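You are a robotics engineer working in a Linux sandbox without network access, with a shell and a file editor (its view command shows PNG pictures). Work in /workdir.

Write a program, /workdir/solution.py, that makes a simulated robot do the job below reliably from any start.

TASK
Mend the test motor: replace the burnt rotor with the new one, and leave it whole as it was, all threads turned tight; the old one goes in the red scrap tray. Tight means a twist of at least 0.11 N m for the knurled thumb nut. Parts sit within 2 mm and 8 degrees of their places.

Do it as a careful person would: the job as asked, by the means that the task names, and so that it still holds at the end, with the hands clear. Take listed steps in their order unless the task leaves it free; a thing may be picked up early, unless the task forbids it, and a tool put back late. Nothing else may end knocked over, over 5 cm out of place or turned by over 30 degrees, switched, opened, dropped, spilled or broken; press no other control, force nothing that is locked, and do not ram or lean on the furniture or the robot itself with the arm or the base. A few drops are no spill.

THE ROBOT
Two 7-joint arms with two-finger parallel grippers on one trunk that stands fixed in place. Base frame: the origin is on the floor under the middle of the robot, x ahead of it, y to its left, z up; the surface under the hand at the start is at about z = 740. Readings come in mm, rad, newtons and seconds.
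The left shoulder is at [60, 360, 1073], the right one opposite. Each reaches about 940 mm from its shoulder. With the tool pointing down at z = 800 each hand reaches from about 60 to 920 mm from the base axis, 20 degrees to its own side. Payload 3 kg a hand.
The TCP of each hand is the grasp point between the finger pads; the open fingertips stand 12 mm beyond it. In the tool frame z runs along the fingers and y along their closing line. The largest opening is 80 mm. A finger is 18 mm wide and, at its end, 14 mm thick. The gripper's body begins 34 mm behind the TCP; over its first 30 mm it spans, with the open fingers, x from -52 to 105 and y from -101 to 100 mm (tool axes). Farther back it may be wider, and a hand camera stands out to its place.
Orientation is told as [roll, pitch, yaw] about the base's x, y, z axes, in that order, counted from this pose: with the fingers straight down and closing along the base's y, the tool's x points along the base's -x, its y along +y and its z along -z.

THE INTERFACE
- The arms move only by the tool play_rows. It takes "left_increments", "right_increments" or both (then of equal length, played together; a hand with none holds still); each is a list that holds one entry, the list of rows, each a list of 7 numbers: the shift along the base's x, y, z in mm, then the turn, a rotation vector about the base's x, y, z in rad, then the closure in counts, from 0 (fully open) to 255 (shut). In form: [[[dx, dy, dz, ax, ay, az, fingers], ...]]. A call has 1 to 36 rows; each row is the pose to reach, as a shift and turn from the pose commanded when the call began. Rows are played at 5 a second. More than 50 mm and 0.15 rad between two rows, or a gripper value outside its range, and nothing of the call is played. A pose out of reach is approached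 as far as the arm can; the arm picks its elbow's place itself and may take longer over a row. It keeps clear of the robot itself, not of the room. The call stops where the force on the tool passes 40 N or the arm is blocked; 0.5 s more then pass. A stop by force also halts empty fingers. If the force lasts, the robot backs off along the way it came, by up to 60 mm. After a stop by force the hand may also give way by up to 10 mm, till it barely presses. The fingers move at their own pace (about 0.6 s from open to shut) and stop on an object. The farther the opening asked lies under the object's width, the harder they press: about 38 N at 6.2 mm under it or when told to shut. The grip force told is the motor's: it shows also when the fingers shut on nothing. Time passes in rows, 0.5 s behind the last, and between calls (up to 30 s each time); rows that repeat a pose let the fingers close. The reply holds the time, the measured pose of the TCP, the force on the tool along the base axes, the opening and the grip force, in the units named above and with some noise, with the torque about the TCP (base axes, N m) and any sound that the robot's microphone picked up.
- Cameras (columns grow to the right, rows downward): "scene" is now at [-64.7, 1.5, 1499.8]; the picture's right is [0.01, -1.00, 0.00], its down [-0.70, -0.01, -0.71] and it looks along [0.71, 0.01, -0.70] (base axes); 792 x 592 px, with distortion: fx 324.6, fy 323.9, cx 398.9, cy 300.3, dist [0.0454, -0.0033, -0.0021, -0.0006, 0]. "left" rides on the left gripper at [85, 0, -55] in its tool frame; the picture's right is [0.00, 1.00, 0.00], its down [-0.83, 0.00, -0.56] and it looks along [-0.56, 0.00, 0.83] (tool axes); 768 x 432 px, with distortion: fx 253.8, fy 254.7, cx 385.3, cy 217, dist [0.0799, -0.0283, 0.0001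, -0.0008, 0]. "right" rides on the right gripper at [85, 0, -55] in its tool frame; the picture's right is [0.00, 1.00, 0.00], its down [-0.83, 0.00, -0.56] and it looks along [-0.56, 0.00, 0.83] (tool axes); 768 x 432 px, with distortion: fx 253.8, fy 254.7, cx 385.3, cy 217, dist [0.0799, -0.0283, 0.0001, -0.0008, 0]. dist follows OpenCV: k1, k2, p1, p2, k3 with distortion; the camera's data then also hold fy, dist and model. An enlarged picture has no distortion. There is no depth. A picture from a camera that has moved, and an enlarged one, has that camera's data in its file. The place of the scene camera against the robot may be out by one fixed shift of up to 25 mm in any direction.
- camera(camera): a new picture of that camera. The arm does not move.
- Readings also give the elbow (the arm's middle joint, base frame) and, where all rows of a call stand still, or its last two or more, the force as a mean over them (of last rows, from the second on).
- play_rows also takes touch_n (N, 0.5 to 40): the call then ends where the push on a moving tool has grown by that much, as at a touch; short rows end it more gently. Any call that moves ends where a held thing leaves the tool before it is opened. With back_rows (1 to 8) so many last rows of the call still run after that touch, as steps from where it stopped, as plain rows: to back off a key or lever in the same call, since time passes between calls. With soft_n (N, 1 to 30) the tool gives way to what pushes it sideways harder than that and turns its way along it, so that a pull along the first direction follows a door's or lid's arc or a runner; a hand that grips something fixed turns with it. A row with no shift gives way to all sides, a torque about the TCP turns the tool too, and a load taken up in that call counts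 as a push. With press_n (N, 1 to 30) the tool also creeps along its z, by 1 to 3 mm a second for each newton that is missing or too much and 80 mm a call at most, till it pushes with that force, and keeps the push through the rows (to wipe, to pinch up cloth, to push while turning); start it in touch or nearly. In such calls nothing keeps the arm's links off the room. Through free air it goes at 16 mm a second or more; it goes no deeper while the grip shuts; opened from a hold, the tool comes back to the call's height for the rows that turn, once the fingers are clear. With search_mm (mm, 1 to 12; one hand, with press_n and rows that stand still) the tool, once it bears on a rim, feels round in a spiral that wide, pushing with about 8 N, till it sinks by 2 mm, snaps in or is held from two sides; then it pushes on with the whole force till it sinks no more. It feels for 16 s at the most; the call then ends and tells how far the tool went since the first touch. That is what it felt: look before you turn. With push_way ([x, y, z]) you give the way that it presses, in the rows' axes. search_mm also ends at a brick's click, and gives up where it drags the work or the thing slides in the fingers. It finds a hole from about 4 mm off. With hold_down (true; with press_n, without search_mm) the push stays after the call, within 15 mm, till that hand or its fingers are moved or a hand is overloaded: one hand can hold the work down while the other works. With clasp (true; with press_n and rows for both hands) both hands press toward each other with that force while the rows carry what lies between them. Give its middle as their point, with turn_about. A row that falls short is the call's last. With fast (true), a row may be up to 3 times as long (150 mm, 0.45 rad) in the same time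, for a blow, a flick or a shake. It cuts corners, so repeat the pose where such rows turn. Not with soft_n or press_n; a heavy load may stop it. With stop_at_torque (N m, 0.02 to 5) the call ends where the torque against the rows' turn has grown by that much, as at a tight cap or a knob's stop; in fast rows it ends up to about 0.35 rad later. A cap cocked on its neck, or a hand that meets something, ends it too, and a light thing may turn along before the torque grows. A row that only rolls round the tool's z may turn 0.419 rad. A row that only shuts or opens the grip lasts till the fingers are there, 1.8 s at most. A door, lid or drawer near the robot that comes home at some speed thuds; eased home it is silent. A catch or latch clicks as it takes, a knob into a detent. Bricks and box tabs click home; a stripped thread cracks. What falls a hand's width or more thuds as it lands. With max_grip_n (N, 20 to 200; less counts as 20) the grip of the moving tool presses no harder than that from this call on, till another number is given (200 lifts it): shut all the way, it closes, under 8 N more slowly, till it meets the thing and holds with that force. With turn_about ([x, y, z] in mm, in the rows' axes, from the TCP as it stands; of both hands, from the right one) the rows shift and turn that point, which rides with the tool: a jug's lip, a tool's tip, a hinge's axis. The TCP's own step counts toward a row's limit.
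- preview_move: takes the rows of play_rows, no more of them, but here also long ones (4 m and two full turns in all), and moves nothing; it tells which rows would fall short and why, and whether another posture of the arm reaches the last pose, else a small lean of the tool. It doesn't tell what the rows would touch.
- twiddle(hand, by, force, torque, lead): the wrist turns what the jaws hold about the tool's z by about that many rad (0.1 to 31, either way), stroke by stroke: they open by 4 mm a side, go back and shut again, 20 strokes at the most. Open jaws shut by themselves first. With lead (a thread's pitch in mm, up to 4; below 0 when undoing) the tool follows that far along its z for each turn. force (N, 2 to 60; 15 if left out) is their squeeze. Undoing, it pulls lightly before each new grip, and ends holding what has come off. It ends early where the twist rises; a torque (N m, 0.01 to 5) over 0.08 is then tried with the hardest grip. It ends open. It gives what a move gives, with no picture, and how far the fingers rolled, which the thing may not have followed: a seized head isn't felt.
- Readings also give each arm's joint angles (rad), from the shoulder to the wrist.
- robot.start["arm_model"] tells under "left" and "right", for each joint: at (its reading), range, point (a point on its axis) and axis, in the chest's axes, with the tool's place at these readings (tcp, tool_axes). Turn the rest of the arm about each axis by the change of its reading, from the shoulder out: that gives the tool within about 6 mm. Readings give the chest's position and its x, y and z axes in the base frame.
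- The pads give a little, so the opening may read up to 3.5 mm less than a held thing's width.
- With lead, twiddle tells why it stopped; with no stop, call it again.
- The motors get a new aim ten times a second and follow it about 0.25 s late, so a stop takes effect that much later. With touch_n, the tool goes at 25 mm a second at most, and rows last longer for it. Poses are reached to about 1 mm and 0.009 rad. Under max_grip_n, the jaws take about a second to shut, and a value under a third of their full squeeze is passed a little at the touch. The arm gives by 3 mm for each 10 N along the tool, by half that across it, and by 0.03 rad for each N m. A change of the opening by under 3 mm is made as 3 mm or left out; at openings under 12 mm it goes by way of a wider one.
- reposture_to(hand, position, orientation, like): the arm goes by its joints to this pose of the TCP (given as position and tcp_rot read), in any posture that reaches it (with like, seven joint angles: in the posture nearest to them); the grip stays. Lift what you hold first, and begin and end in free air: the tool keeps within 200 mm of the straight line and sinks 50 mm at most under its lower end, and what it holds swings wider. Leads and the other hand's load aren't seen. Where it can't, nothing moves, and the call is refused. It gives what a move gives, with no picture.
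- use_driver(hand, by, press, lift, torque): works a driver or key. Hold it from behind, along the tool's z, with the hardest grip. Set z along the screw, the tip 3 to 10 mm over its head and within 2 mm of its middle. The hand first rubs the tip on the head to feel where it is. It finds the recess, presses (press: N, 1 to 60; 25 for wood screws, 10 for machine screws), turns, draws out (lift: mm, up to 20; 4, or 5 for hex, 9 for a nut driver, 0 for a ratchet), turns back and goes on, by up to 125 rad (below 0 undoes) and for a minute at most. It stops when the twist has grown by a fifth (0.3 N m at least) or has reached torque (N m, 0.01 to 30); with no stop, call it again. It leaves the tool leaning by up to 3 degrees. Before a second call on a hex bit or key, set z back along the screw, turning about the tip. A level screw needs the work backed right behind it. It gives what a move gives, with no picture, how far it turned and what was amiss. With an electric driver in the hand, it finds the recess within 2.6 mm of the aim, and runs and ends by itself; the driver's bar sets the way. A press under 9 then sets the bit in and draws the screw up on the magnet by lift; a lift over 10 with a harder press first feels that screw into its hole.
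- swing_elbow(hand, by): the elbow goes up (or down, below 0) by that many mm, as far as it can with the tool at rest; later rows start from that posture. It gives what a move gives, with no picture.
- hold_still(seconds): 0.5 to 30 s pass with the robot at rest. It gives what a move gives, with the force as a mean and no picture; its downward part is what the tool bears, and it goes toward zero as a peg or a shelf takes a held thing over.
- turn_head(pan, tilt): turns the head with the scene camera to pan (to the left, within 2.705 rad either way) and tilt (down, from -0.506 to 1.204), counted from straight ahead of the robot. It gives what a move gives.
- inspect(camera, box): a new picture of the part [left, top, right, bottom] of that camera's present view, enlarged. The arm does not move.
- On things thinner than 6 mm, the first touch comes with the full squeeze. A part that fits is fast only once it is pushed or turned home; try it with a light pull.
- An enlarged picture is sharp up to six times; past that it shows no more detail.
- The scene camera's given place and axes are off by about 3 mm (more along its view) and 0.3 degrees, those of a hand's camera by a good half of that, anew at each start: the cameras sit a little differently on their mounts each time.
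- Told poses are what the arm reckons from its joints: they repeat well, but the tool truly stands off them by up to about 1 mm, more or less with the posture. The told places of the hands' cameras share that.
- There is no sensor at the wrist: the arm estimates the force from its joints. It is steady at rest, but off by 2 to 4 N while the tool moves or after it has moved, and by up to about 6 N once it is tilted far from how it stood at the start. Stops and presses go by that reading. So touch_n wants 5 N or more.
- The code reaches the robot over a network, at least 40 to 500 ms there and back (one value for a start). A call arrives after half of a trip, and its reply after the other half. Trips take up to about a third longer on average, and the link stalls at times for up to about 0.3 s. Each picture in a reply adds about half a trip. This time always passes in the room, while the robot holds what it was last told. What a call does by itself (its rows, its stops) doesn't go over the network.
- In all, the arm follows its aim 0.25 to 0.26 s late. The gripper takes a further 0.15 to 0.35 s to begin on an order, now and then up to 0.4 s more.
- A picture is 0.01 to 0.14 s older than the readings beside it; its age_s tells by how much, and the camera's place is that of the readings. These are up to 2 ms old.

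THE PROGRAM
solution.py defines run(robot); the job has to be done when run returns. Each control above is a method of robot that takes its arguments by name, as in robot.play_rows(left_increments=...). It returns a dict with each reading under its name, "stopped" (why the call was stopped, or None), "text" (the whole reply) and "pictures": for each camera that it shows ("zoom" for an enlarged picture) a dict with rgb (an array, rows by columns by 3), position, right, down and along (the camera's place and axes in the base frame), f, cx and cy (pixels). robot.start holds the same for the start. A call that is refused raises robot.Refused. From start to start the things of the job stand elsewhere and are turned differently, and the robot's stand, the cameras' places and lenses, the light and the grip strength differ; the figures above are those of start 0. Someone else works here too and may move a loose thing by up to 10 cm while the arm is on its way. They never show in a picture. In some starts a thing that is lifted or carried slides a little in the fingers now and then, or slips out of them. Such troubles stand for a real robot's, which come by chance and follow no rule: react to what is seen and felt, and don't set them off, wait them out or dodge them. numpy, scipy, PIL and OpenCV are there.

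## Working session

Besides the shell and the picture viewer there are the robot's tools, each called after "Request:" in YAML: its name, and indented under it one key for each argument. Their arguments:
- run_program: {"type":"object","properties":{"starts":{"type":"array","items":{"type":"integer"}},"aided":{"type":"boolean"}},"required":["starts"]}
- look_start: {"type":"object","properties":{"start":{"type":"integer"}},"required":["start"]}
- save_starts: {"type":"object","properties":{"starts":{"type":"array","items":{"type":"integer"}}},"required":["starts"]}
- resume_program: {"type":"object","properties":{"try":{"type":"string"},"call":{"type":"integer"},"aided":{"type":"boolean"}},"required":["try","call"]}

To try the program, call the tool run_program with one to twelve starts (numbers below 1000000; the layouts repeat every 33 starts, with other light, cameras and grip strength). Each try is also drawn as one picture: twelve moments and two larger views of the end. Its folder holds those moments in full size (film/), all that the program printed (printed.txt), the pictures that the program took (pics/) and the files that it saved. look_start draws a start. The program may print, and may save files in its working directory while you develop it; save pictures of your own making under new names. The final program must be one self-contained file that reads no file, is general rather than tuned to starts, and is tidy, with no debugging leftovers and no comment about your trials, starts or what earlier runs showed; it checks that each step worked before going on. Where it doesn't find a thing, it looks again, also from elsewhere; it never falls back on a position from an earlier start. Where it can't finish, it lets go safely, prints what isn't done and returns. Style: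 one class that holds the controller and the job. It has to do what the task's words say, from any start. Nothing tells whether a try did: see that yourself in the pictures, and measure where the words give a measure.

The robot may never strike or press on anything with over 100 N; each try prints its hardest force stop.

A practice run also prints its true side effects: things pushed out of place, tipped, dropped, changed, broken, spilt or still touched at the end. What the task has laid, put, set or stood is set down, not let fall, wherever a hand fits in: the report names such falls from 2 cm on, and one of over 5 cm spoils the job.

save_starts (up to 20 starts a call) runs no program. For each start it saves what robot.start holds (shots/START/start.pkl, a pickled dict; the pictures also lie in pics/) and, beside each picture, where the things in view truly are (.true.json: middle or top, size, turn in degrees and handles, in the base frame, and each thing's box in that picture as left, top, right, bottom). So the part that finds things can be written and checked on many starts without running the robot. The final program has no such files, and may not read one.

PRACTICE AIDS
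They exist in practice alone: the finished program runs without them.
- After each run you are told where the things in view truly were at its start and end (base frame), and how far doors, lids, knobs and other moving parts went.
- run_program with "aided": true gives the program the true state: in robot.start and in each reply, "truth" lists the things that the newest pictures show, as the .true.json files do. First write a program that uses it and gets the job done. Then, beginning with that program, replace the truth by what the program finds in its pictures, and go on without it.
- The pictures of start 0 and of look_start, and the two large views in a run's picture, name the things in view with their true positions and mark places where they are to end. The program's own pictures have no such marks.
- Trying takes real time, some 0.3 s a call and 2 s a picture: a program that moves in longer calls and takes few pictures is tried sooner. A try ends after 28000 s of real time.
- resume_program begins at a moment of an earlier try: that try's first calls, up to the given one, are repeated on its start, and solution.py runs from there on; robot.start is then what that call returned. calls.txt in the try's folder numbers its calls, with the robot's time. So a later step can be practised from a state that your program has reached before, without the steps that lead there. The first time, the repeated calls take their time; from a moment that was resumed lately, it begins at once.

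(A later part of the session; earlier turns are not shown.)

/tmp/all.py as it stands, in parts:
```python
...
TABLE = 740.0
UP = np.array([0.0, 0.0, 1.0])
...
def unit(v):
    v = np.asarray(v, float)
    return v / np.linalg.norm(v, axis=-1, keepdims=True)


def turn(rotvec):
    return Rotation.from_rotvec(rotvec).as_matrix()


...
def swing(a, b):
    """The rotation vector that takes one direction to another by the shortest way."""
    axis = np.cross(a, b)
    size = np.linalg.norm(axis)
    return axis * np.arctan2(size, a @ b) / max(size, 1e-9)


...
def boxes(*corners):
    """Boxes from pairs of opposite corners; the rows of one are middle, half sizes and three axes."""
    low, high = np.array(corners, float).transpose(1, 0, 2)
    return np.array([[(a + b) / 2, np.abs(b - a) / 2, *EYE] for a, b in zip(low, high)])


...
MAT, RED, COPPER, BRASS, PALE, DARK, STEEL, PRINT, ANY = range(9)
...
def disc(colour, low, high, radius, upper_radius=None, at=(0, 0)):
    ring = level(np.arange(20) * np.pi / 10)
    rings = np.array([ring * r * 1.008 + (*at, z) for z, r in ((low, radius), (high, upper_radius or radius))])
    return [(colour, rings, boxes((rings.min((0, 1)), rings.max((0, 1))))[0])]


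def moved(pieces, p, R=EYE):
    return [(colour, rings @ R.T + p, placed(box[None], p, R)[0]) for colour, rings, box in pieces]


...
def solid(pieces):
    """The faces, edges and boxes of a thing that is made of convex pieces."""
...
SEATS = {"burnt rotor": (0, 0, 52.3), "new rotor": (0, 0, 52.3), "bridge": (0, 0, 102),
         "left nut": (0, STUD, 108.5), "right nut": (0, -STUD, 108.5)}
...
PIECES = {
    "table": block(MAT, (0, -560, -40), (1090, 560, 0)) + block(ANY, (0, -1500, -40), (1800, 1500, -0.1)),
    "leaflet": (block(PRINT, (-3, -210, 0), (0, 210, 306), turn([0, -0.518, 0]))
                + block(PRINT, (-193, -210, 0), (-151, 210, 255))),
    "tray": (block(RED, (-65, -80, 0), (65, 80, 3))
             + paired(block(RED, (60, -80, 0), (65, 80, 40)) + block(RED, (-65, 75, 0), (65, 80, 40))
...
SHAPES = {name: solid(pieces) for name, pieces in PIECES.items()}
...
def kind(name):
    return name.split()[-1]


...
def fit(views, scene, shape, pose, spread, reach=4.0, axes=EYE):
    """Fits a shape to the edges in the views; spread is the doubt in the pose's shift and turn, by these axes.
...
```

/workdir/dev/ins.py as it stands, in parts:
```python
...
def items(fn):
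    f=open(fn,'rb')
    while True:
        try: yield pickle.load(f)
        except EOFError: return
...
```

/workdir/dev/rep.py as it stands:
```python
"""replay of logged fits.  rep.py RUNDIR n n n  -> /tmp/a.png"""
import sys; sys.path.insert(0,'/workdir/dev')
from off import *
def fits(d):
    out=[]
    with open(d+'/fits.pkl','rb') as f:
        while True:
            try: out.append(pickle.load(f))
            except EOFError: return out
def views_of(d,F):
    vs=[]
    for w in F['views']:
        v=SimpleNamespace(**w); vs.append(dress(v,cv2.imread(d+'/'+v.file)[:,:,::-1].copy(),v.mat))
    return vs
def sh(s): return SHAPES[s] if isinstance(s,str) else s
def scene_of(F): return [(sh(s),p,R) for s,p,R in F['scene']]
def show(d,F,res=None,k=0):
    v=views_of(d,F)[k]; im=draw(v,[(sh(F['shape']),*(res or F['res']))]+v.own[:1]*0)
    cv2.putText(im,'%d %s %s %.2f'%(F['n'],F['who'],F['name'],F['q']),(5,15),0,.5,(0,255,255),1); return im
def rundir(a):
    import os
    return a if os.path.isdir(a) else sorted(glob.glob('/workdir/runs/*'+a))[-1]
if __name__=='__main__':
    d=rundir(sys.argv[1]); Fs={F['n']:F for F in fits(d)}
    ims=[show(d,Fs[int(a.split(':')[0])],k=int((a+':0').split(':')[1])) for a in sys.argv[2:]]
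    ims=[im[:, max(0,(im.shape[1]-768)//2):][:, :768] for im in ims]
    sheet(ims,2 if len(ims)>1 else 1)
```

View /tmp/a.png

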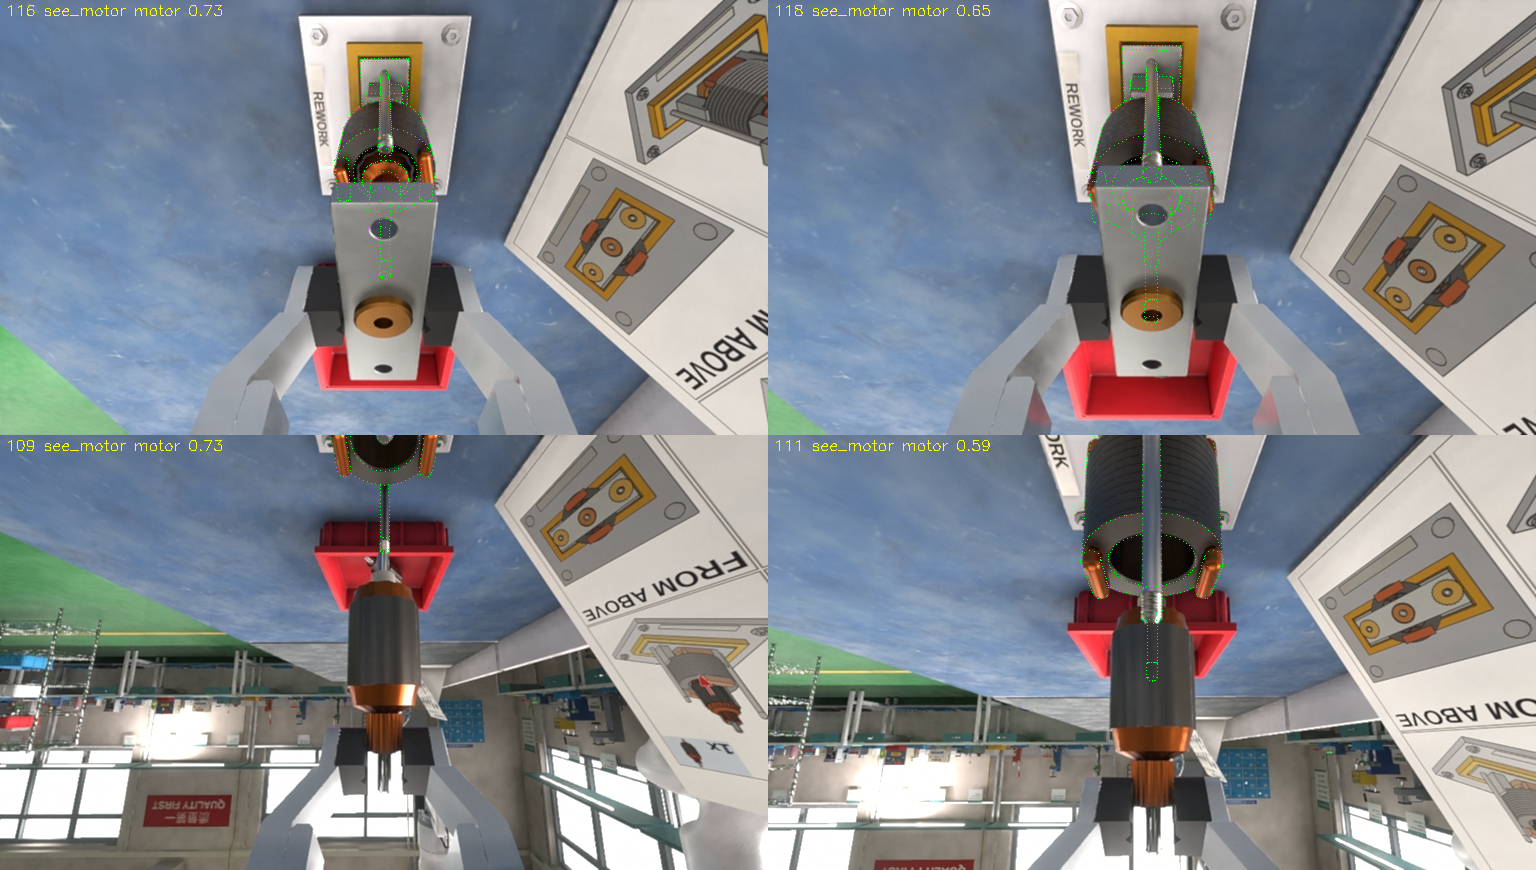

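```bash
cd /workdir/dev; cat > mf.py <<'E'
"""collect see_motor fits with their views into one pickle of light items"""
from rep import *
import os
def cases(pats):
    for pat in pats:
        for d in sorted(glob.glob('/workdir/runs/'+pat)):
            Fs=fits(d)
            for i,F in enumerate(Fs):
                if F['who']=='see_motor' and F['truth']:
                    prev=Fs[i-1]
                    load=prev if prev['who']=='see_load' and prev['views'][0]['file']==F['views'][0]['file'] else None
                    yield d,F,load
def err(F,res=None):
    res=res or F['res']
    return res[0]+res[1][:,2]*{'rotor':6.1,'bridge':-14.5,'nut':0,'motor':58}[kind(F['name'])]-F['truth']['centre']
if __name__=='__main__':
    import collections
    G=collections.defaultdict(list)
    for d,F,load in cases(['028*','031*','033*']):
        v=F['views'][0]; names=[s for s,_,_ in F['scene'] if isinstance(s,str)]
        tool=v['tool']; back=unit((v['place']-F['res'][0])*[1,1,0]); side=np.cross(UP,back)
        e=err(F); key=(kind(load['name']) if load else 'none', 'tilt' if tool[1][2,2]>-0.9 else 'down', int(round((tool[0][2]-740)/25)*25))
        el=err(load) if load and load['truth'] else np.zeros(3)
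        G[key].append([e@back,e@side,e[2],(e-el)@back,(e-el)@side,F['q']])
    for k in sorted(G):
        a=np.array(G[k]); print(k,len(a),'mean',a.mean(0).round(2),'sd',a.std(0).round(2))
E
OMP_NUM_THREADS=1 python3 mf.py
```

```text
('bridge', 'down', 125) 33 mean [-0.83 -0.15 -0.11 -0.46 -0.11  0.72] sd [1.27 0.66 0.1  1.2  0.57 0.05]
('bridge', 'down', 150) 33 mean [-0.49 -0.21 -0.06 -0.04 -0.1   0.73] sd [1.21 0.68 0.1  1.26 0.55 0.04]
('none', 'down', 150) 68 mean [-0.43 -0.12 -0.27 -0.43 -0.12  0.7 ] sd [0.93 0.63 0.14 0.93 0.63 0.07]
('none', 'down', 175) 190 mean [-0.34 -0.07 -0.13 -0.34 -0.07  0.7 ] sd [0.97 1.03 0.21 0.97 1.03 0.08]
('none', 'tilt', 125) 65 mean [-0.64  0.08  0.01 -0.64  0.08  0.54] sd [0.95 0.75 0.35 0.95 0.75 0.04]
('none', 'tilt', 175) 1 mean [-0.63  0.07  0.23 -0.63  0.07  0.52] sd [0. 0. 0. 0. 0. 0.]
('nut', 'down', 125) 62 mean [-0.5   0.05  0.   -0.41  0.17  0.63] sd [1.16 0.97 0.25 1.33 0.65 0.14]
('nut', 'down', 150) 62 mean [-0.3   0.03 -0.08 -0.41  0.15  0.67] sd [0.95 1.   0.23 1.12 0.63 0.11]
('rotor', 'tilt', 150) 32 mean [-0.47  0.07 -0.17 -0.66 -0.1   0.59] sd [0.95 0.66 0.17 0.68 0.52 0.04]
('rotor', 'tilt', 200) 31 mean [-0.09 -0.03 -0.07 -0.28 -0.23  0.67] sd [0.98 0.6  0.15 0.91 0.58 0.05]
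('rotor', 'tilt', 225) 1 mean [-1.72  0.35  0.   -1.04  0.29  0.65] sd [0. 0. 0. 0. 0. 0.]
```

```bash
cd /workdir/dev; cat > mf2.py <<'E'
from mf import *
import collections
M=PIECES['motor']
isst=lambda pc: pc[0] in (DARK,COPPER)
STATOR=[pc for pc in M if isst(pc)]; FRAME=[pc for pc in M if not isst(pc)]
SST=solid(STATOR)
def variants(d,F):
    v=views_of(d,F); sc=scene_of(F); names=[s for s,_,_ in F['scene'] if isinstance(s,str)]
    n=len(F['shape'].colours)-len(M)
    # seated parts: deduce from the piece count
    held=[s for s in v[0].own[1:]]
    seated=[]
    cols=list(F['shape'].colours[len(M):]); i=0
    while i<len(cols):
        for name in SEATS:
            pc=moved(PIECES[name],SEATS[name])
            if [p[0] for p in pc]==cols[i:i+len(pc)] and np.allclose(pc[0][2],F['shape'].boxes[len(M)+i]): seated+=pc; i+=len(pc); break
        else: raise Exception
    g=F['pose']; nob=[x for x,(s,_,_) in zip(sc,F['scene']) if s!='base']
    S=(2,2,1,.001,.001,.01)
    yield 'cur',F['res'],F['q']
    yield 'frame',*fit(v,sc+[(SST,*g)],solid(FRAME+seated),g,S)
    yield 'all+base',*fit(v,nob,solid(PIECES['base']+M+seated),g,S)
    yield 'frame+base',*fit(v,nob+[(SST,*g)],solid(PIECES['base']+FRAME+seated),g,S)
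    yield 'base',*fit(v,nob+[(F['shape'],*g)],SHAPES['base'],g,S)
G=collections.defaultdict(list); out=[]
for d,F,load in cases(['031*','033*']):
    v=F['views'][0]; tool=v['tool']; back=unit((v['place']-F['res'][0])*[1,1,0]); side=np.cross(UP,back)
    key=(kind(load['name']) if load else 'none', 'tilt' if tool[1][2,2]>-0.9 else 'down')
    if key[0] in('none',) and F['n']%2: continue
    el=err(load) if load and load['truth'] else np.zeros(3)
    for name,res,q in variants(d,F):
        e=err(F,res); G[key+(name,)].append([e@back,e@side,e[2],(e-el)@back,(e-el)@side,q])
for k in sorted(G):
    a=np.array(G[k]); print(str(k).ljust(34),len(a),'mean',a.mean(0).round(2),'sd',a.std(0).round(2),'max',np.abs(a[:,3]).max().round(1))
E
time OMP_NUM_THREADS=1 python3 mf2.py
```

```text
('bridge', 'down', 'all+base')     44 mean [-0.1  -0.04  0.23  0.15 -0.14  0.78] sd [1.18 0.34 0.18 1.12 0.39 0.05] max 5.8
('bridge', 'down', 'base')         44 mean [ 0.15 -0.16  0.58  0.4  -0.25  0.84] sd [1.21 0.45 0.17 1.2  0.41 0.06] max 6.6
('bridge', 'down', 'cur')          44 mean [-0.53  0.02 -0.05 -0.28 -0.08  0.72] sd [1.4  0.36 0.1  1.41 0.48 0.05] max 5.7
('bridge', 'down', 'frame')        44 mean [-0.34  0.11  0.03 -0.09  0.02  0.72] sd [1.36 0.34 0.06 1.33 0.43 0.07] max 5.7
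('bridge', 'down', 'frame+base')   44 mean [ 0.04 -0.05  0.37  0.29 -0.15  0.8 ] sd [1.13 0.39 0.15 1.09 0.4  0.05] max 5.8
('none', 'down', 'all+base')       86 mean [-0.32 -0.09  0.03 -0.32 -0.09  0.72] sd [0.83 0.83 0.35 0.83 0.83 0.07] max 3.6
('none', 'down', 'base')           86 mean [-0.18 -0.17  0.59 -0.18 -0.17  0.79] sd [0.92 0.82 0.4  0.92 0.82 0.07] max 4.8
('none', 'down', 'cur')            86 mean [-0.19 -0.13 -0.18 -0.19 -0.13  0.7 ] sd [0.89 0.88 0.19 0.89 0.88 0.1 ] max 2.9
('none', 'down', 'frame')          86 mean [-0.2  -0.11 -0.08 -0.2  -0.11  0.72] sd [0.93 0.86 0.19 0.93 0.86 0.11] max 4.2
('none', 'down', 'frame+base')     86 mean [-0.25 -0.11  0.17 -0.25 -0.11  0.74] sd [0.84 0.82 0.42 0.84 0.82 0.08] max 4.3
('none', 'tilt', 'all+base')       24 mean [-0.51  0.09  0.15 -0.51  0.09  0.59] sd [1.04 0.67 0.35 1.04 0.67 0.03] max 2.1
('none', 'tilt', 'base')           24 mean [-0.43  0.03  0.48 -0.43  0.03  0.89] sd [0.89 0.83 0.47 0.89 0.83 0.06] max 2.1
('none', 'tilt', 'cur')            24 mean [-0.58  0.07 -0.   -0.58  0.07  0.54] sd [1.05 0.62 0.34 1.05 0.62 0.04] max 2.1
('none', 'tilt', 'frame')          24 mean [-0.72  0.11  0.52 -0.72  0.11  0.67] sd [0.94 0.62 0.65 0.94 0.62 0.05] max 2.4
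('none', 'tilt', 'frame+base')     24 mean [-0.87  0.06  0.63 -0.87  0.06  0.74] sd [1.07 0.66 0.45 1.07 0.66 0.03] max 2.6
('nut', 'down', 'all+base')        84 mean [-0.26 -0.06 -0.01  0.14  0.15  0.68] sd [0.73 0.94 0.34 0.5  0.56 0.1 ] max 1.3
('nut', 'down', 'base')            84 mean [-0.11 -0.38  0.31  0.29 -0.16  0.83] sd [0.75 0.93 0.28 0.61 0.49 0.1 ] max 1.7
('nut', 'down', 'cur')             84 mean [-0.2  -0.01 -0.07  0.21  0.2   0.65] sd [0.94 0.98 0.25 0.66 0.66 0.13] max 1.7
('nut', 'down', 'frame')           84 mean [-0.12 -0.04 -0.02  0.28  0.17  0.67] sd [0.9  0.96 0.22 0.7  0.68 0.14] max 2.2
('nut', 'down', 'frame+base')      84 mean [-0.21 -0.07  0.02  0.19  0.14  0.7 ] sd [0.74 0.92 0.38 0.55 0.56 0.1 ] max 1.5
('rotor', 'tilt', 'all+base')      44 mean [-0.34  0.17  0.03 -0.38 -0.08  0.68] sd [1.01 0.57 0.17 0.67 0.49 0.05] max 1.5
('rotor', 'tilt', 'base')          44 mean [-0.45  0.16  0.29 -0.5  -0.09  0.9 ] sd [1.03 0.75 0.22 0.72 0.61 0.14] max 2.0
('rotor', 'tilt', 'cur')           44 mean [-0.37  0.14 -0.12 -0.41 -0.11  0.64] sd [0.99 0.52 0.16 0.69 0.54 0.06] max 1.6
('rotor', 'tilt', 'frame')         44 mean [-0.49  0.25  0.14 -0.53 -0.    0.57] sd [0.92 0.61 0.09 0.7  0.55 0.1 ] max 1.7
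('rotor', 'tilt', 'frame+base')    44 mean [-0.48  0.19  0.34 -0.53 -0.06  0.71] sd [1.02 0.63 0.2  0.69 0.5  0.06] max 2.0
real	1m40.029s
user	1m34.425s
sys	0m2.708s
```

```bash
cd /workdir/dev; grep 'mount\|see_motor\|see_load\| look ' /workdir/runs/033_start114/log.txt | sed 's/  */ /g' | cut -c1-150 | awk '{print}' | sed 's/z \[[^]]*\] //' | head -50; grep 'line_up<install\|approach' /workdir/runs/033_start114/log.txt | sed 's/  */ /g;s/, /,/g' | cut -c1-110 | tail -12
```

```text
 mount left [ 2.48 1.05 -1.86]
 mount right [-0.07 0.24 -0.55]
 fit54 see_motor motor q 0.75 at [768.8 28.4 740.1] moved [-1.2 -2.9 0.1] [ 0. -0. 0.] ERR [-1.2 -1.6 0.1] tilt 0
 fit55 look left nut q 0.81 at [768.8 61.5 848.8] moved [0. 0.1 0.3] [ 0. -0. -0.] ERR [-1.2 -1.5 0.8] tilt 0
 fit56 see_load left nut q 0.66 at [779.3 389.8 776.2] moved [-0. 0. -0.9] [-0. 0. -0.] ERR [-0.7 -0.2 0.2] tilt 0
 fit57 look left nut q 0.69 at [779.4 390.1 746.6] moved [-0.6 0.1 0.1] [-0.01 -0. 0.07] ERR [-0.6 -0.9 0.6] tilt 0
 fit58 see_motor motor q 0.64 at [768.7 29.1 740. ] moved [-0.1 0.6 0. ] [ 0. -0. 0.] ERR [-1.3 -0.9 0. ] tilt 0
 fit59 look right nut q 0.85 at [768.8 -3.9 848. ] moved [ 0.1 0.1 -0.5] [-0. 0. 0.] ERR [-1.2 -0.9 0. ] tilt 0
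 fit60 see_load right nut q 0.73 at [719.1 390.9 775.1] moved [-0.2 0.4 -0.9] [-0. -0. 0.] ERR [-0.9 -0.1 0.1] tilt 0
 fit61 look right nut q 0.82 at [719.3 389.4 746.5] moved [-0.7 -0.6 -0. ] [-0.01 -0. 0.06] ERR [-0.7 -0.6 0.5] tilt 0
 fit62 see_motor motor q 0.83 at [769.2 31.1 739.7] moved [ 0.5 2. -0.3] [-0. 0. -0.] ERR [-0.8 1.1 -0.3] tilt 0
 fit63 look bridge q 0.95 at [769.2 31.3 841.4] moved [ 0. 0.2 -0.2] [ 0. -0. 0.01] ERR [-0.8 0.3 -0.1] tilt 0
 fit64 see_load bridge q 0.66 at [ 779.9 -269.8 802.2] moved [-0.2 -0.2 -0.1] [-0.02 0. 0. ] ERR [-0.1 -0. -0.3] tilt 0
 fit65 look bridge q 0.83 at [ 780.4 -269.4 771.7] moved [ 0.4 0.6 -0.3] [-0.01 0.01 -0. ] ERR [-0.7 0.6 0.2] tilt 0
 fit66 see_motor motor q 0.57 at [769.5 28.8 740.3] moved [ 0.3 -2.3 0.3] [ 0. -0. 0.] ERR [-0.5 -1.3 0.3] tilt 0
 fit67 look burnt rotor q 0.84 at [769.6 28.8 793. ] moved [0.1 0. 0.4] [-0. 0. 0.] ERR [-0.3 -1.2 1.1] tilt 0
 fit69 see_load burnt rotor q 0.68 at [769.6 246.8 791.3] moved [ 0. -0.7 0.3] [-0. -0. 0.] ERR [-0.5 -1.4 0.1] tilt 73
 fit70 look burnt rotor q 0.61 at [768.5 248.4 757.4] moved [-1.3 0.2 0.4] [-0.02 -0. 0. ] ERR [ 0.5 -1.5 -0.7] tilt 90
 fit71 look new rotor q 0.62 at [705.9 78.8 754.2] moved [0.2 0.1 0.1] [-0. 0. 0.] ERR [-0.6 -0.2 0.1] tilt 90
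 fit72 see_load new rotor q 0.57 at [598.5 358.3 781.9] moved [-0.6 -1.5 -1.9] [ 0.06 -0. -0.01] ERR [-0.4 -0.6 0.2] tilt 87
 fit73 look new rotor q 0.62 at [596.6 360.7 754.2] moved [-3.4 0.7 0.1] [-0.01 0. 0. ] ERR [-0.4 -0.2 0.1] tilt 90
 fit74 look new rotor q 0.62 at [597. 359.7 754.4] moved [ 0.4 -1. 0.2] [-0. -0. -0.] ERR [ 0. -1.2 0.3] tilt 90
 fit75 see_load new rotor q 0.82 at [769.4 27.8 907.8] moved [-0.2 0.3 0. ] [-0. 0. -0.] ERR [-0.6 -1.2 0.9] tilt 1
 fit76 see_motor motor q 0.62 at [769. 28.3 739.9] moved [-0.5 -0.4 -0.1] [ 0. -0. -0.] ERR [-1. -1.7 -0.1] tilt 0
 fit77 see_load new rotor q 0.81 at [768.9 27.3 854.5] moved [-0.1 0.2 0. ] [-0. 0. -0.] ERR [-0.1 -1.7 0.6] tilt 1
 fit78 see_motor motor q 0.59 at [769.2 28. 740. ] moved [ 0.2 -0.4 -0. ] [ 0. -0. 0.] ERR [-0.8 -2. -0. ] tilt 0
 fit79 see_motor motor q 0.56 at [770.5 27.3 740.1] moved [ 1.3 -0.7 0.1] [ 0. -0. 0.] ERR [ 0.5 -2.7 0.1] tilt 0
 fit80 look new rotor q 0.72 at [770.4 27.3 792.7] moved [-0.1 0. 0.3] [-0. -0.01 0. ] ERR [ 0.3 -2.7 0.8] tilt 0
 fit81 look bridge q 0.83 at [ 780.7 -269.5 771.5] moved [ 0.3 -0.1 -0.2] [-0.01 0.01 0. ] ERR [-0.4 0.4 0. ] tilt 0
 fit82 see_load bridge q 0.74 at [770.3 26.9 887.9] moved [-0.1 -0.5 0.3] [-0.01 0. 0. ] ERR [-0.7 0.9 0.4] tilt 0
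 fit83 see_motor motor q 0.59 at [770.3 25.5 740. ] moved [-0.2 -1.8 0. ] [0. 0. 0.] ERR [ 0.3 -4.5 0. ] tilt 0
 fit84 see_load bridge q 0.77 at [770.8 25.7 862.6] moved [-0.1 -0. 0. ] [0. 0. 0.] ERR [-0.3 0.8 0.1] tilt 0
 fit85 see_motor motor q 0.55 at [769.9 25.1 740. ] moved [-0.4 -0.4 -0. ] [-0. 0. 0.] ERR [-0.1 -4.9 -0. ] tilt 0
 fit86 see_motor motor q 0.31 at [770.4 26.1 739.9] moved [ 0.5 1. -0.1] [-0. 0. -0.] ERR [ 0.4 -2.9 -0.1] tilt 0
 fit87 look bridge q 0.08 at [770.3 26.2 838.7] moved [-0. 0.1 -3.2] [-0. -0. 0.] ERR [-138.6 104.2 73.2] tilt 83
 #141 344.0 line_up<install l 5 [768.4,33.7,898.1] [0.002,-0.787,-1.44] F [2.6,0.5,-0.2] w 12.8 48.1 q2 0.354 
 #143 345.3 line_up<install l 1 [768.3,33.5,898.4] [0.002,-0.785,-1.442] F [2.6,0.5,-0.4] w 12.8 48.3 q2 0.354
 #150 365.9 travel<take_turn l swing_elbow [763.6,68.7,873.2] [0.032,-0.73,-1.449] F [2.4,-0.9,-0.1] w 25.9 0.
 #152 373.4 travel<approach r 14 [780.3,-289.8,818.1] [0.0,0.394,-1.576] F [0.1,-1.0,-1.0] w 35.6 0.0 q2 -0.00
 #158 383.9 travel<approach r 17 [770.0,25.9,886.3] [0.0,0.394,-1.574] F [-0.8,0.7,0.0] w 23.6 48.7 q2 0.017 q
 #159 384.9 line_up<install r 1 [770.0,25.8,887.0] [0.0,0.395,-1.565] F [-1.0,0.2,0.0] w 23.6 48.1 q2 0.019 q6
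 #161 386.6 line_up<install r 3 [770.8,24.8,861.8] [0.002,0.395,-1.574] F [-0.3,1.1,1.1] w 23.6 47.8 q2 0.023 
 #163 388.0 line_up<install r 1 [770.8,24.7,861.6] [0.002,0.395,-1.574] F [-0.3,1.1,0.8] w 23.6 47.7 q2 0.023 
 #182 465.6 travel<lookout r swing_elbow [826.6,-63.4,940.7] [0.0,0.349,3.142] F [-0.6,-0.4,0.8] w 35.6 0.1 q2
 #185 491.0 travel<lookout r swing_elbow [870.0,-82.0,852.9] [-0.002,0.356,-2.618] F [-0.4,0.7,1.0] w 35.6 0.1
 #193 528.3 travel<lookout r swing_elbow [870.0,-82.4,853.1] [0.0,0.354,-2.622] F [-0.8,-0.6,-0.9] w 35.6 0.1 
 #201 569.5 travel<lookout r swing_elbow [870.6,-83.0,852.9] [-0.003,0.347,-2.623] F [-0.3,0.0,-1.4] w 35.6 0.
```

```bash
cd /workdir/dev; cat > mf3.py <<'E'
from mf import *
import collections
M=PIECES['motor']
isst=lambda pc: pc[0] in (DARK,COPPER)
STATOR=[pc for pc in M if isst(pc)]; FRAME=[pc for pc in M if not isst(pc)]
SST=solid(STATOR)
def seated_of(F):
    seated=[]; cols=list(F['shape'].colours[len(M):]); i=0
    while i<len(cols):
        for name in SEATS:
            pc=moved(PIECES[name],SEATS[name])
            if [p[0] for p in pc]==cols[i:i+len(pc)] and np.allclose(pc[0][2],F['shape'].boxes[len(M)+i]): seated+=pc; i+=len(pc); break
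        else: raise Exception
    return seated
def multi(v,sc,shape,g,S):
    return max((fit(v,sc,shape,(g[0]+g[1][:,1]*s,g[1]),S) for s in (0,3,-3)),key=lambda r:r[1])
def variants(d,F):
    v=views_of(d,F); sc=scene_of(F); seated=seated_of(F)
    g=F['pose']; nob=[x for x,(s,_,_) in zip(sc,F['scene']) if s!='base']
    S=(2,2,1,.001,.001,.01)
    yield 'cur',F['res'],F['q']
    yield 'm cur',*multi(v,sc,F['shape'],g,S)
    yield 'm all+base',*multi(v,nob,solid(PIECES['base']+M+seated),g,S)
    yield 'm frame+base',*multi(v,nob+[(SST,*g)],solid(PIECES['base']+FRAME+seated),g,S)
    yield 'm all+base z3',*multi(v,nob,solid(PIECES['base']+M+seated),g,(2,2,3,.001,.001,.01))
if __name__=='__main__':
  G=collections.defaultdict(list); out=[]
  for d,F,load in cases(sys.argv[1:]):
    v=F['views'][0]; tool=v['tool']; back=unit((v['place']-F['res'][0])*[1,1,0]); side=np.cross(UP,back)
    if not load or kind(load['name'])=='nut' or not load['truth']: continue
    key=(kind(load['name']), 'hi' if tool[0][2]>(920 if kind(load['name'])=='rotor' else 875) else 'lo')
    el=err(load)
    for name,res,q in variants(d,F):
        e=err(F,res); G[key+(name,)].append([(e-el)@back,(e-el)@side,(e-el)[2],q])
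  for k in sorted(G):
    a=np.array(G[k]); print(str(k).ljust(36),len(a),'mean',a.mean(0).round(2),'sd',a.std(0).round(2),'range',np.sort(a[:,0])[[0,1,-2,-1]].round(1))
E
time OMP_NUM_THREADS=1 python3 mf3.py '028*' '031*' '033*'
```

```text
Traceback (most recent call last):
  File "/workdir/dev/mf3.py", line 33, in <module>
    for name,res,q in variants(d,F):
                      ~~~~~~~~^^^^^
  File "/workdir/dev/mf3.py", line 18, in variants
    v=views_of(d,F); sc=scene_of(F); seated=seated_of(F)
                                            ~~~~~~~~~^^^
  File "/workdir/dev/mf3.py", line 13, in seated_of
    else: raise Exception
          ^^^^^^^^^^^^^^^
Exception

real	0m2.158s
user	0m1.901s
sys	0m0.107s
```

```bash
cd /workdir/dev; sed -i 's/ and np.allclose(pc\[0\]\[2\],F\[.shape.\].boxes\[len(M)+i\])/ and np.allclose(pc[0][2][0],F["shape"].boxes[len(M)+i][0],atol=2)/' mf3.py; time OMP_NUM_THREADS=1 python3 mf3.py '028*' '031*' '033*'
```

```text
('bridge', 'hi', 'cur')              33 mean [-0.04 -0.1   0.03  0.73] sd [1.26 0.55 0.51 0.04] range [-5.5 -1.7  1.4  1.7]
('bridge', 'hi', 'm all+base')       33 mean [ 0.43 -0.12  0.24  0.78] sd [0.65 0.47 0.49 0.04] range [-1.2 -0.7  1.6  1.6]
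('bridge', 'hi', 'm all+base z3')    33 mean [ 0.49 -0.12  0.73  0.77] sd [0.59 0.47 0.58 0.04] range [-0.6 -0.6  1.5  1.8]
('bridge', 'hi', 'm cur')            33 mean [ 0.08 -0.09  0.05  0.74] sd [0.79 0.53 0.52 0.03] range [-1.7 -1.4  1.1  1.4]
('bridge', 'hi', 'm frame+base')     33 mean [ 0.45 -0.13  0.32  0.79] sd [0.63 0.46 0.49 0.04] range [-1.  -0.5  1.4  2. ]
('bridge', 'lo', 'cur')              33 mean [-0.46 -0.11 -0.08  0.72] sd [1.2  0.57 0.52 0.05] range [-5.7 -1.7  0.9  1.5]
('bridge', 'lo', 'm all+base')       33 mean [ 0.34 -0.16  0.24  0.78] sd [0.57 0.47 0.46 0.04] range [-0.7 -0.6  1.2  2. ]
('bridge', 'lo', 'm all+base z3')    33 mean [ 0.46 -0.12  0.67  0.78] sd [0.65 0.48 0.63 0.04] range [-0.9 -0.7  1.4  2.1]
('bridge', 'lo', 'm cur')            33 mean [-0.22 -0.13 -0.05  0.73] sd [0.94 0.56 0.55 0.04] range [-2.3 -1.8  1.5  1.8]
('bridge', 'lo', 'm frame+base')     33 mean [ 0.49 -0.16  0.37  0.8 ] sd [0.56 0.43 0.45 0.04] range [-0.7 -0.6  1.3  2. ]
('rotor', 'hi', 'cur')               32 mean [-0.31 -0.21 -0.19  0.67] sd [0.91 0.58 0.44 0.05] range [-3.3 -1.5  1.   1. ]
('rotor', 'hi', 'm all+base')        32 mean [-0.93 -0.18 -0.44  0.72] sd [0.91 0.56 0.45 0.05] range [-2.5 -2.5  0.9  1.2]
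('rotor', 'hi', 'm all+base z3')     32 mean [-0.88 -0.15 -0.58  0.71] sd [1.46 0.56 1.27 0.05] range [-3.4 -2.9  2.   2.5]
('rotor', 'hi', 'm cur')             32 mean [-0.77 -0.21 -0.44  0.69] sd [0.95 0.57 0.5  0.05] range [-3.3 -2.4  0.7  0.8]
('rotor', 'hi', 'm frame+base')      32 mean [-0.76 -0.17  0.1   0.71] sd [1.02 0.53 0.5  0.08] range [-3.7 -2.3  1.   1.3]
('rotor', 'lo', 'cur')               32 mean [-0.66 -0.1  -0.32  0.59] sd [0.68 0.52 0.51 0.04] range [-2.2 -1.6  0.5  1. ]
('rotor', 'lo', 'm all+base')        32 mean [-0.9  -0.1  -0.23  0.66] sd [1.19 0.44 0.54 0.04] range [-3.  -2.5  1.3  1.9]
('rotor', 'lo', 'm all+base z3')     32 mean [-1.16 -0.11 -0.4   0.67] sd [1.16 0.44 0.54 0.04] range [-3.2 -3.1  0.4  0.7]
('rotor', 'lo', 'm cur')             32 mean [-1.01 -0.1  -0.43  0.6 ] sd [1.07 0.49 0.54 0.04] range [-3.1 -2.7  0.9  0.9]
('rotor', 'lo', 'm frame+base')      32 mean [-0.34 -0.06  0.27  0.73] sd [0.93 0.44 0.55 0.04] range [-1.9 -1.7  1.4  1.6]
real	1m38.856s
user	1m36.754s
sys	0m1.040s
```

```bash
cd /workdir/dev; cat > mf4.py <<'E'
from mf3 import *
def motor_pieces(r):
    return PIECES['base']+FRAME+disc(DARK,32,70,r)+STATOR[1:]
def see(v,nob,shape,old,margin):
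    g=np.append(old[0][:2],TABLE),turn(swing(old[1][:,2],UP))@old[1]
    res=[fit(v,nob,shape,(g[0]+g[1][:,1]*s,g[1]),(2,2,1,.001,.001,.01)) for s in (0,3,-3)]
    return max(enumerate(res),key=lambda r:r[1][1]+margin*(r[0]==0))
VAR={'r25 m.04':(25,.04),'r24.7 m.04':(24.7,.04)}
G=collections.defaultdict(list); last=None
for d,F,load in cases(sys.argv[1:]):
    if d!=last: cur={k:F['pose'] for k in VAR}; last=d; nb=0
    v=F['views'][0]; tool=v['tool']; back=unit((v['place']-F['res'][0])*[1,1,0]); side=np.cross(UP,back)
    if load and kind(load['name'])=='bridge': nb=1
    if nb and not (load and kind(load['name'])=='bridge'): continue
    vs=views_of(d,F); sc=scene_of(F); nob=[x for x,(s,_,_) in zip(sc,F['scene']) if s!='base']; seated=seated_of(F)
    for name,(r,m) in VAR.items():
        i,(res,q)=see(vs,nob,solid(motor_pieces(r)+seated),cur[name],m)
        if q>.25: cur[name]=res
        if load and load['truth']:
            key=(kind(load['name']), 'hi' if tool[0][2]>(920 if kind(load['name'])=='rotor' else 875) else 'lo')
            e=err(F,res)-err(load); G[key+(name,)].append([e@back,e@side,e[2],q,i>0])
for k in sorted(G):
    a=np.array(G[k]); print(str(k).ljust(36),len(a),'mean',a.mean(0).round(2),'sd',a.std(0).round(2),'range',np.sort(a[:,0])[[0,1,-2,-1]].round(1))
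E
time OMP_NUM_THREADS=1 python3 mf4.py '028*' '031*' '033*'
```

```text
('bridge', 'hi', 'r24.7 m.04')       33 mean [ 0.49 -0.1   0.29  0.78  0.  ] sd [0.65 0.41 0.5  0.03 0.  ] range [-1.  -0.7  1.4  2.3]
('bridge', 'hi', 'r25 m.04')         33 mean [ 0.47 -0.11  0.28  0.77  0.  ] sd [0.64 0.41 0.5  0.03 0.  ] range [-1.  -0.4  1.5  2.3]
('bridge', 'lo', 'r24.7 m.04')       33 mean [ 0.48 -0.13  0.32  0.79  0.  ] sd [0.57 0.44 0.49 0.03 0.  ] range [-0.6 -0.5  1.5  1.6]
('bridge', 'lo', 'r25 m.04')         33 mean [ 0.36 -0.14  0.3   0.79  0.  ] sd [0.64 0.45 0.5  0.03 0.  ] range [-0.8 -0.6  1.5  1.6]
('rotor', 'hi', 'r24.7 m.04')        32 mean [-0.49 -0.17 -0.04  0.7   0.06] sd [0.85 0.56 0.43 0.06 0.24] range [-3.4 -1.8  0.5  0.6]
('rotor', 'hi', 'r25 m.04')          32 mean [-0.45 -0.18 -0.16  0.7   0.12] sd [0.89 0.55 0.45 0.07 0.33] range [-3.3 -2.3  0.5  0.8]
('rotor', 'lo', 'r24.7 m.04')        32 mean [-0.24 -0.09  0.05  0.65  0.  ] sd [0.7  0.43 0.5  0.04 0.  ] range [-1.6 -1.2  1.   1.4]
('rotor', 'lo', 'r25 m.04')          32 mean [-0.5  -0.09 -0.07  0.66  0.  ] sd [0.63 0.43 0.51 0.04 0.  ] range [-1.9 -1.5  0.7  0.7]
real	2m49.051s
user	2m44.089s
sys	0m2.500s
```

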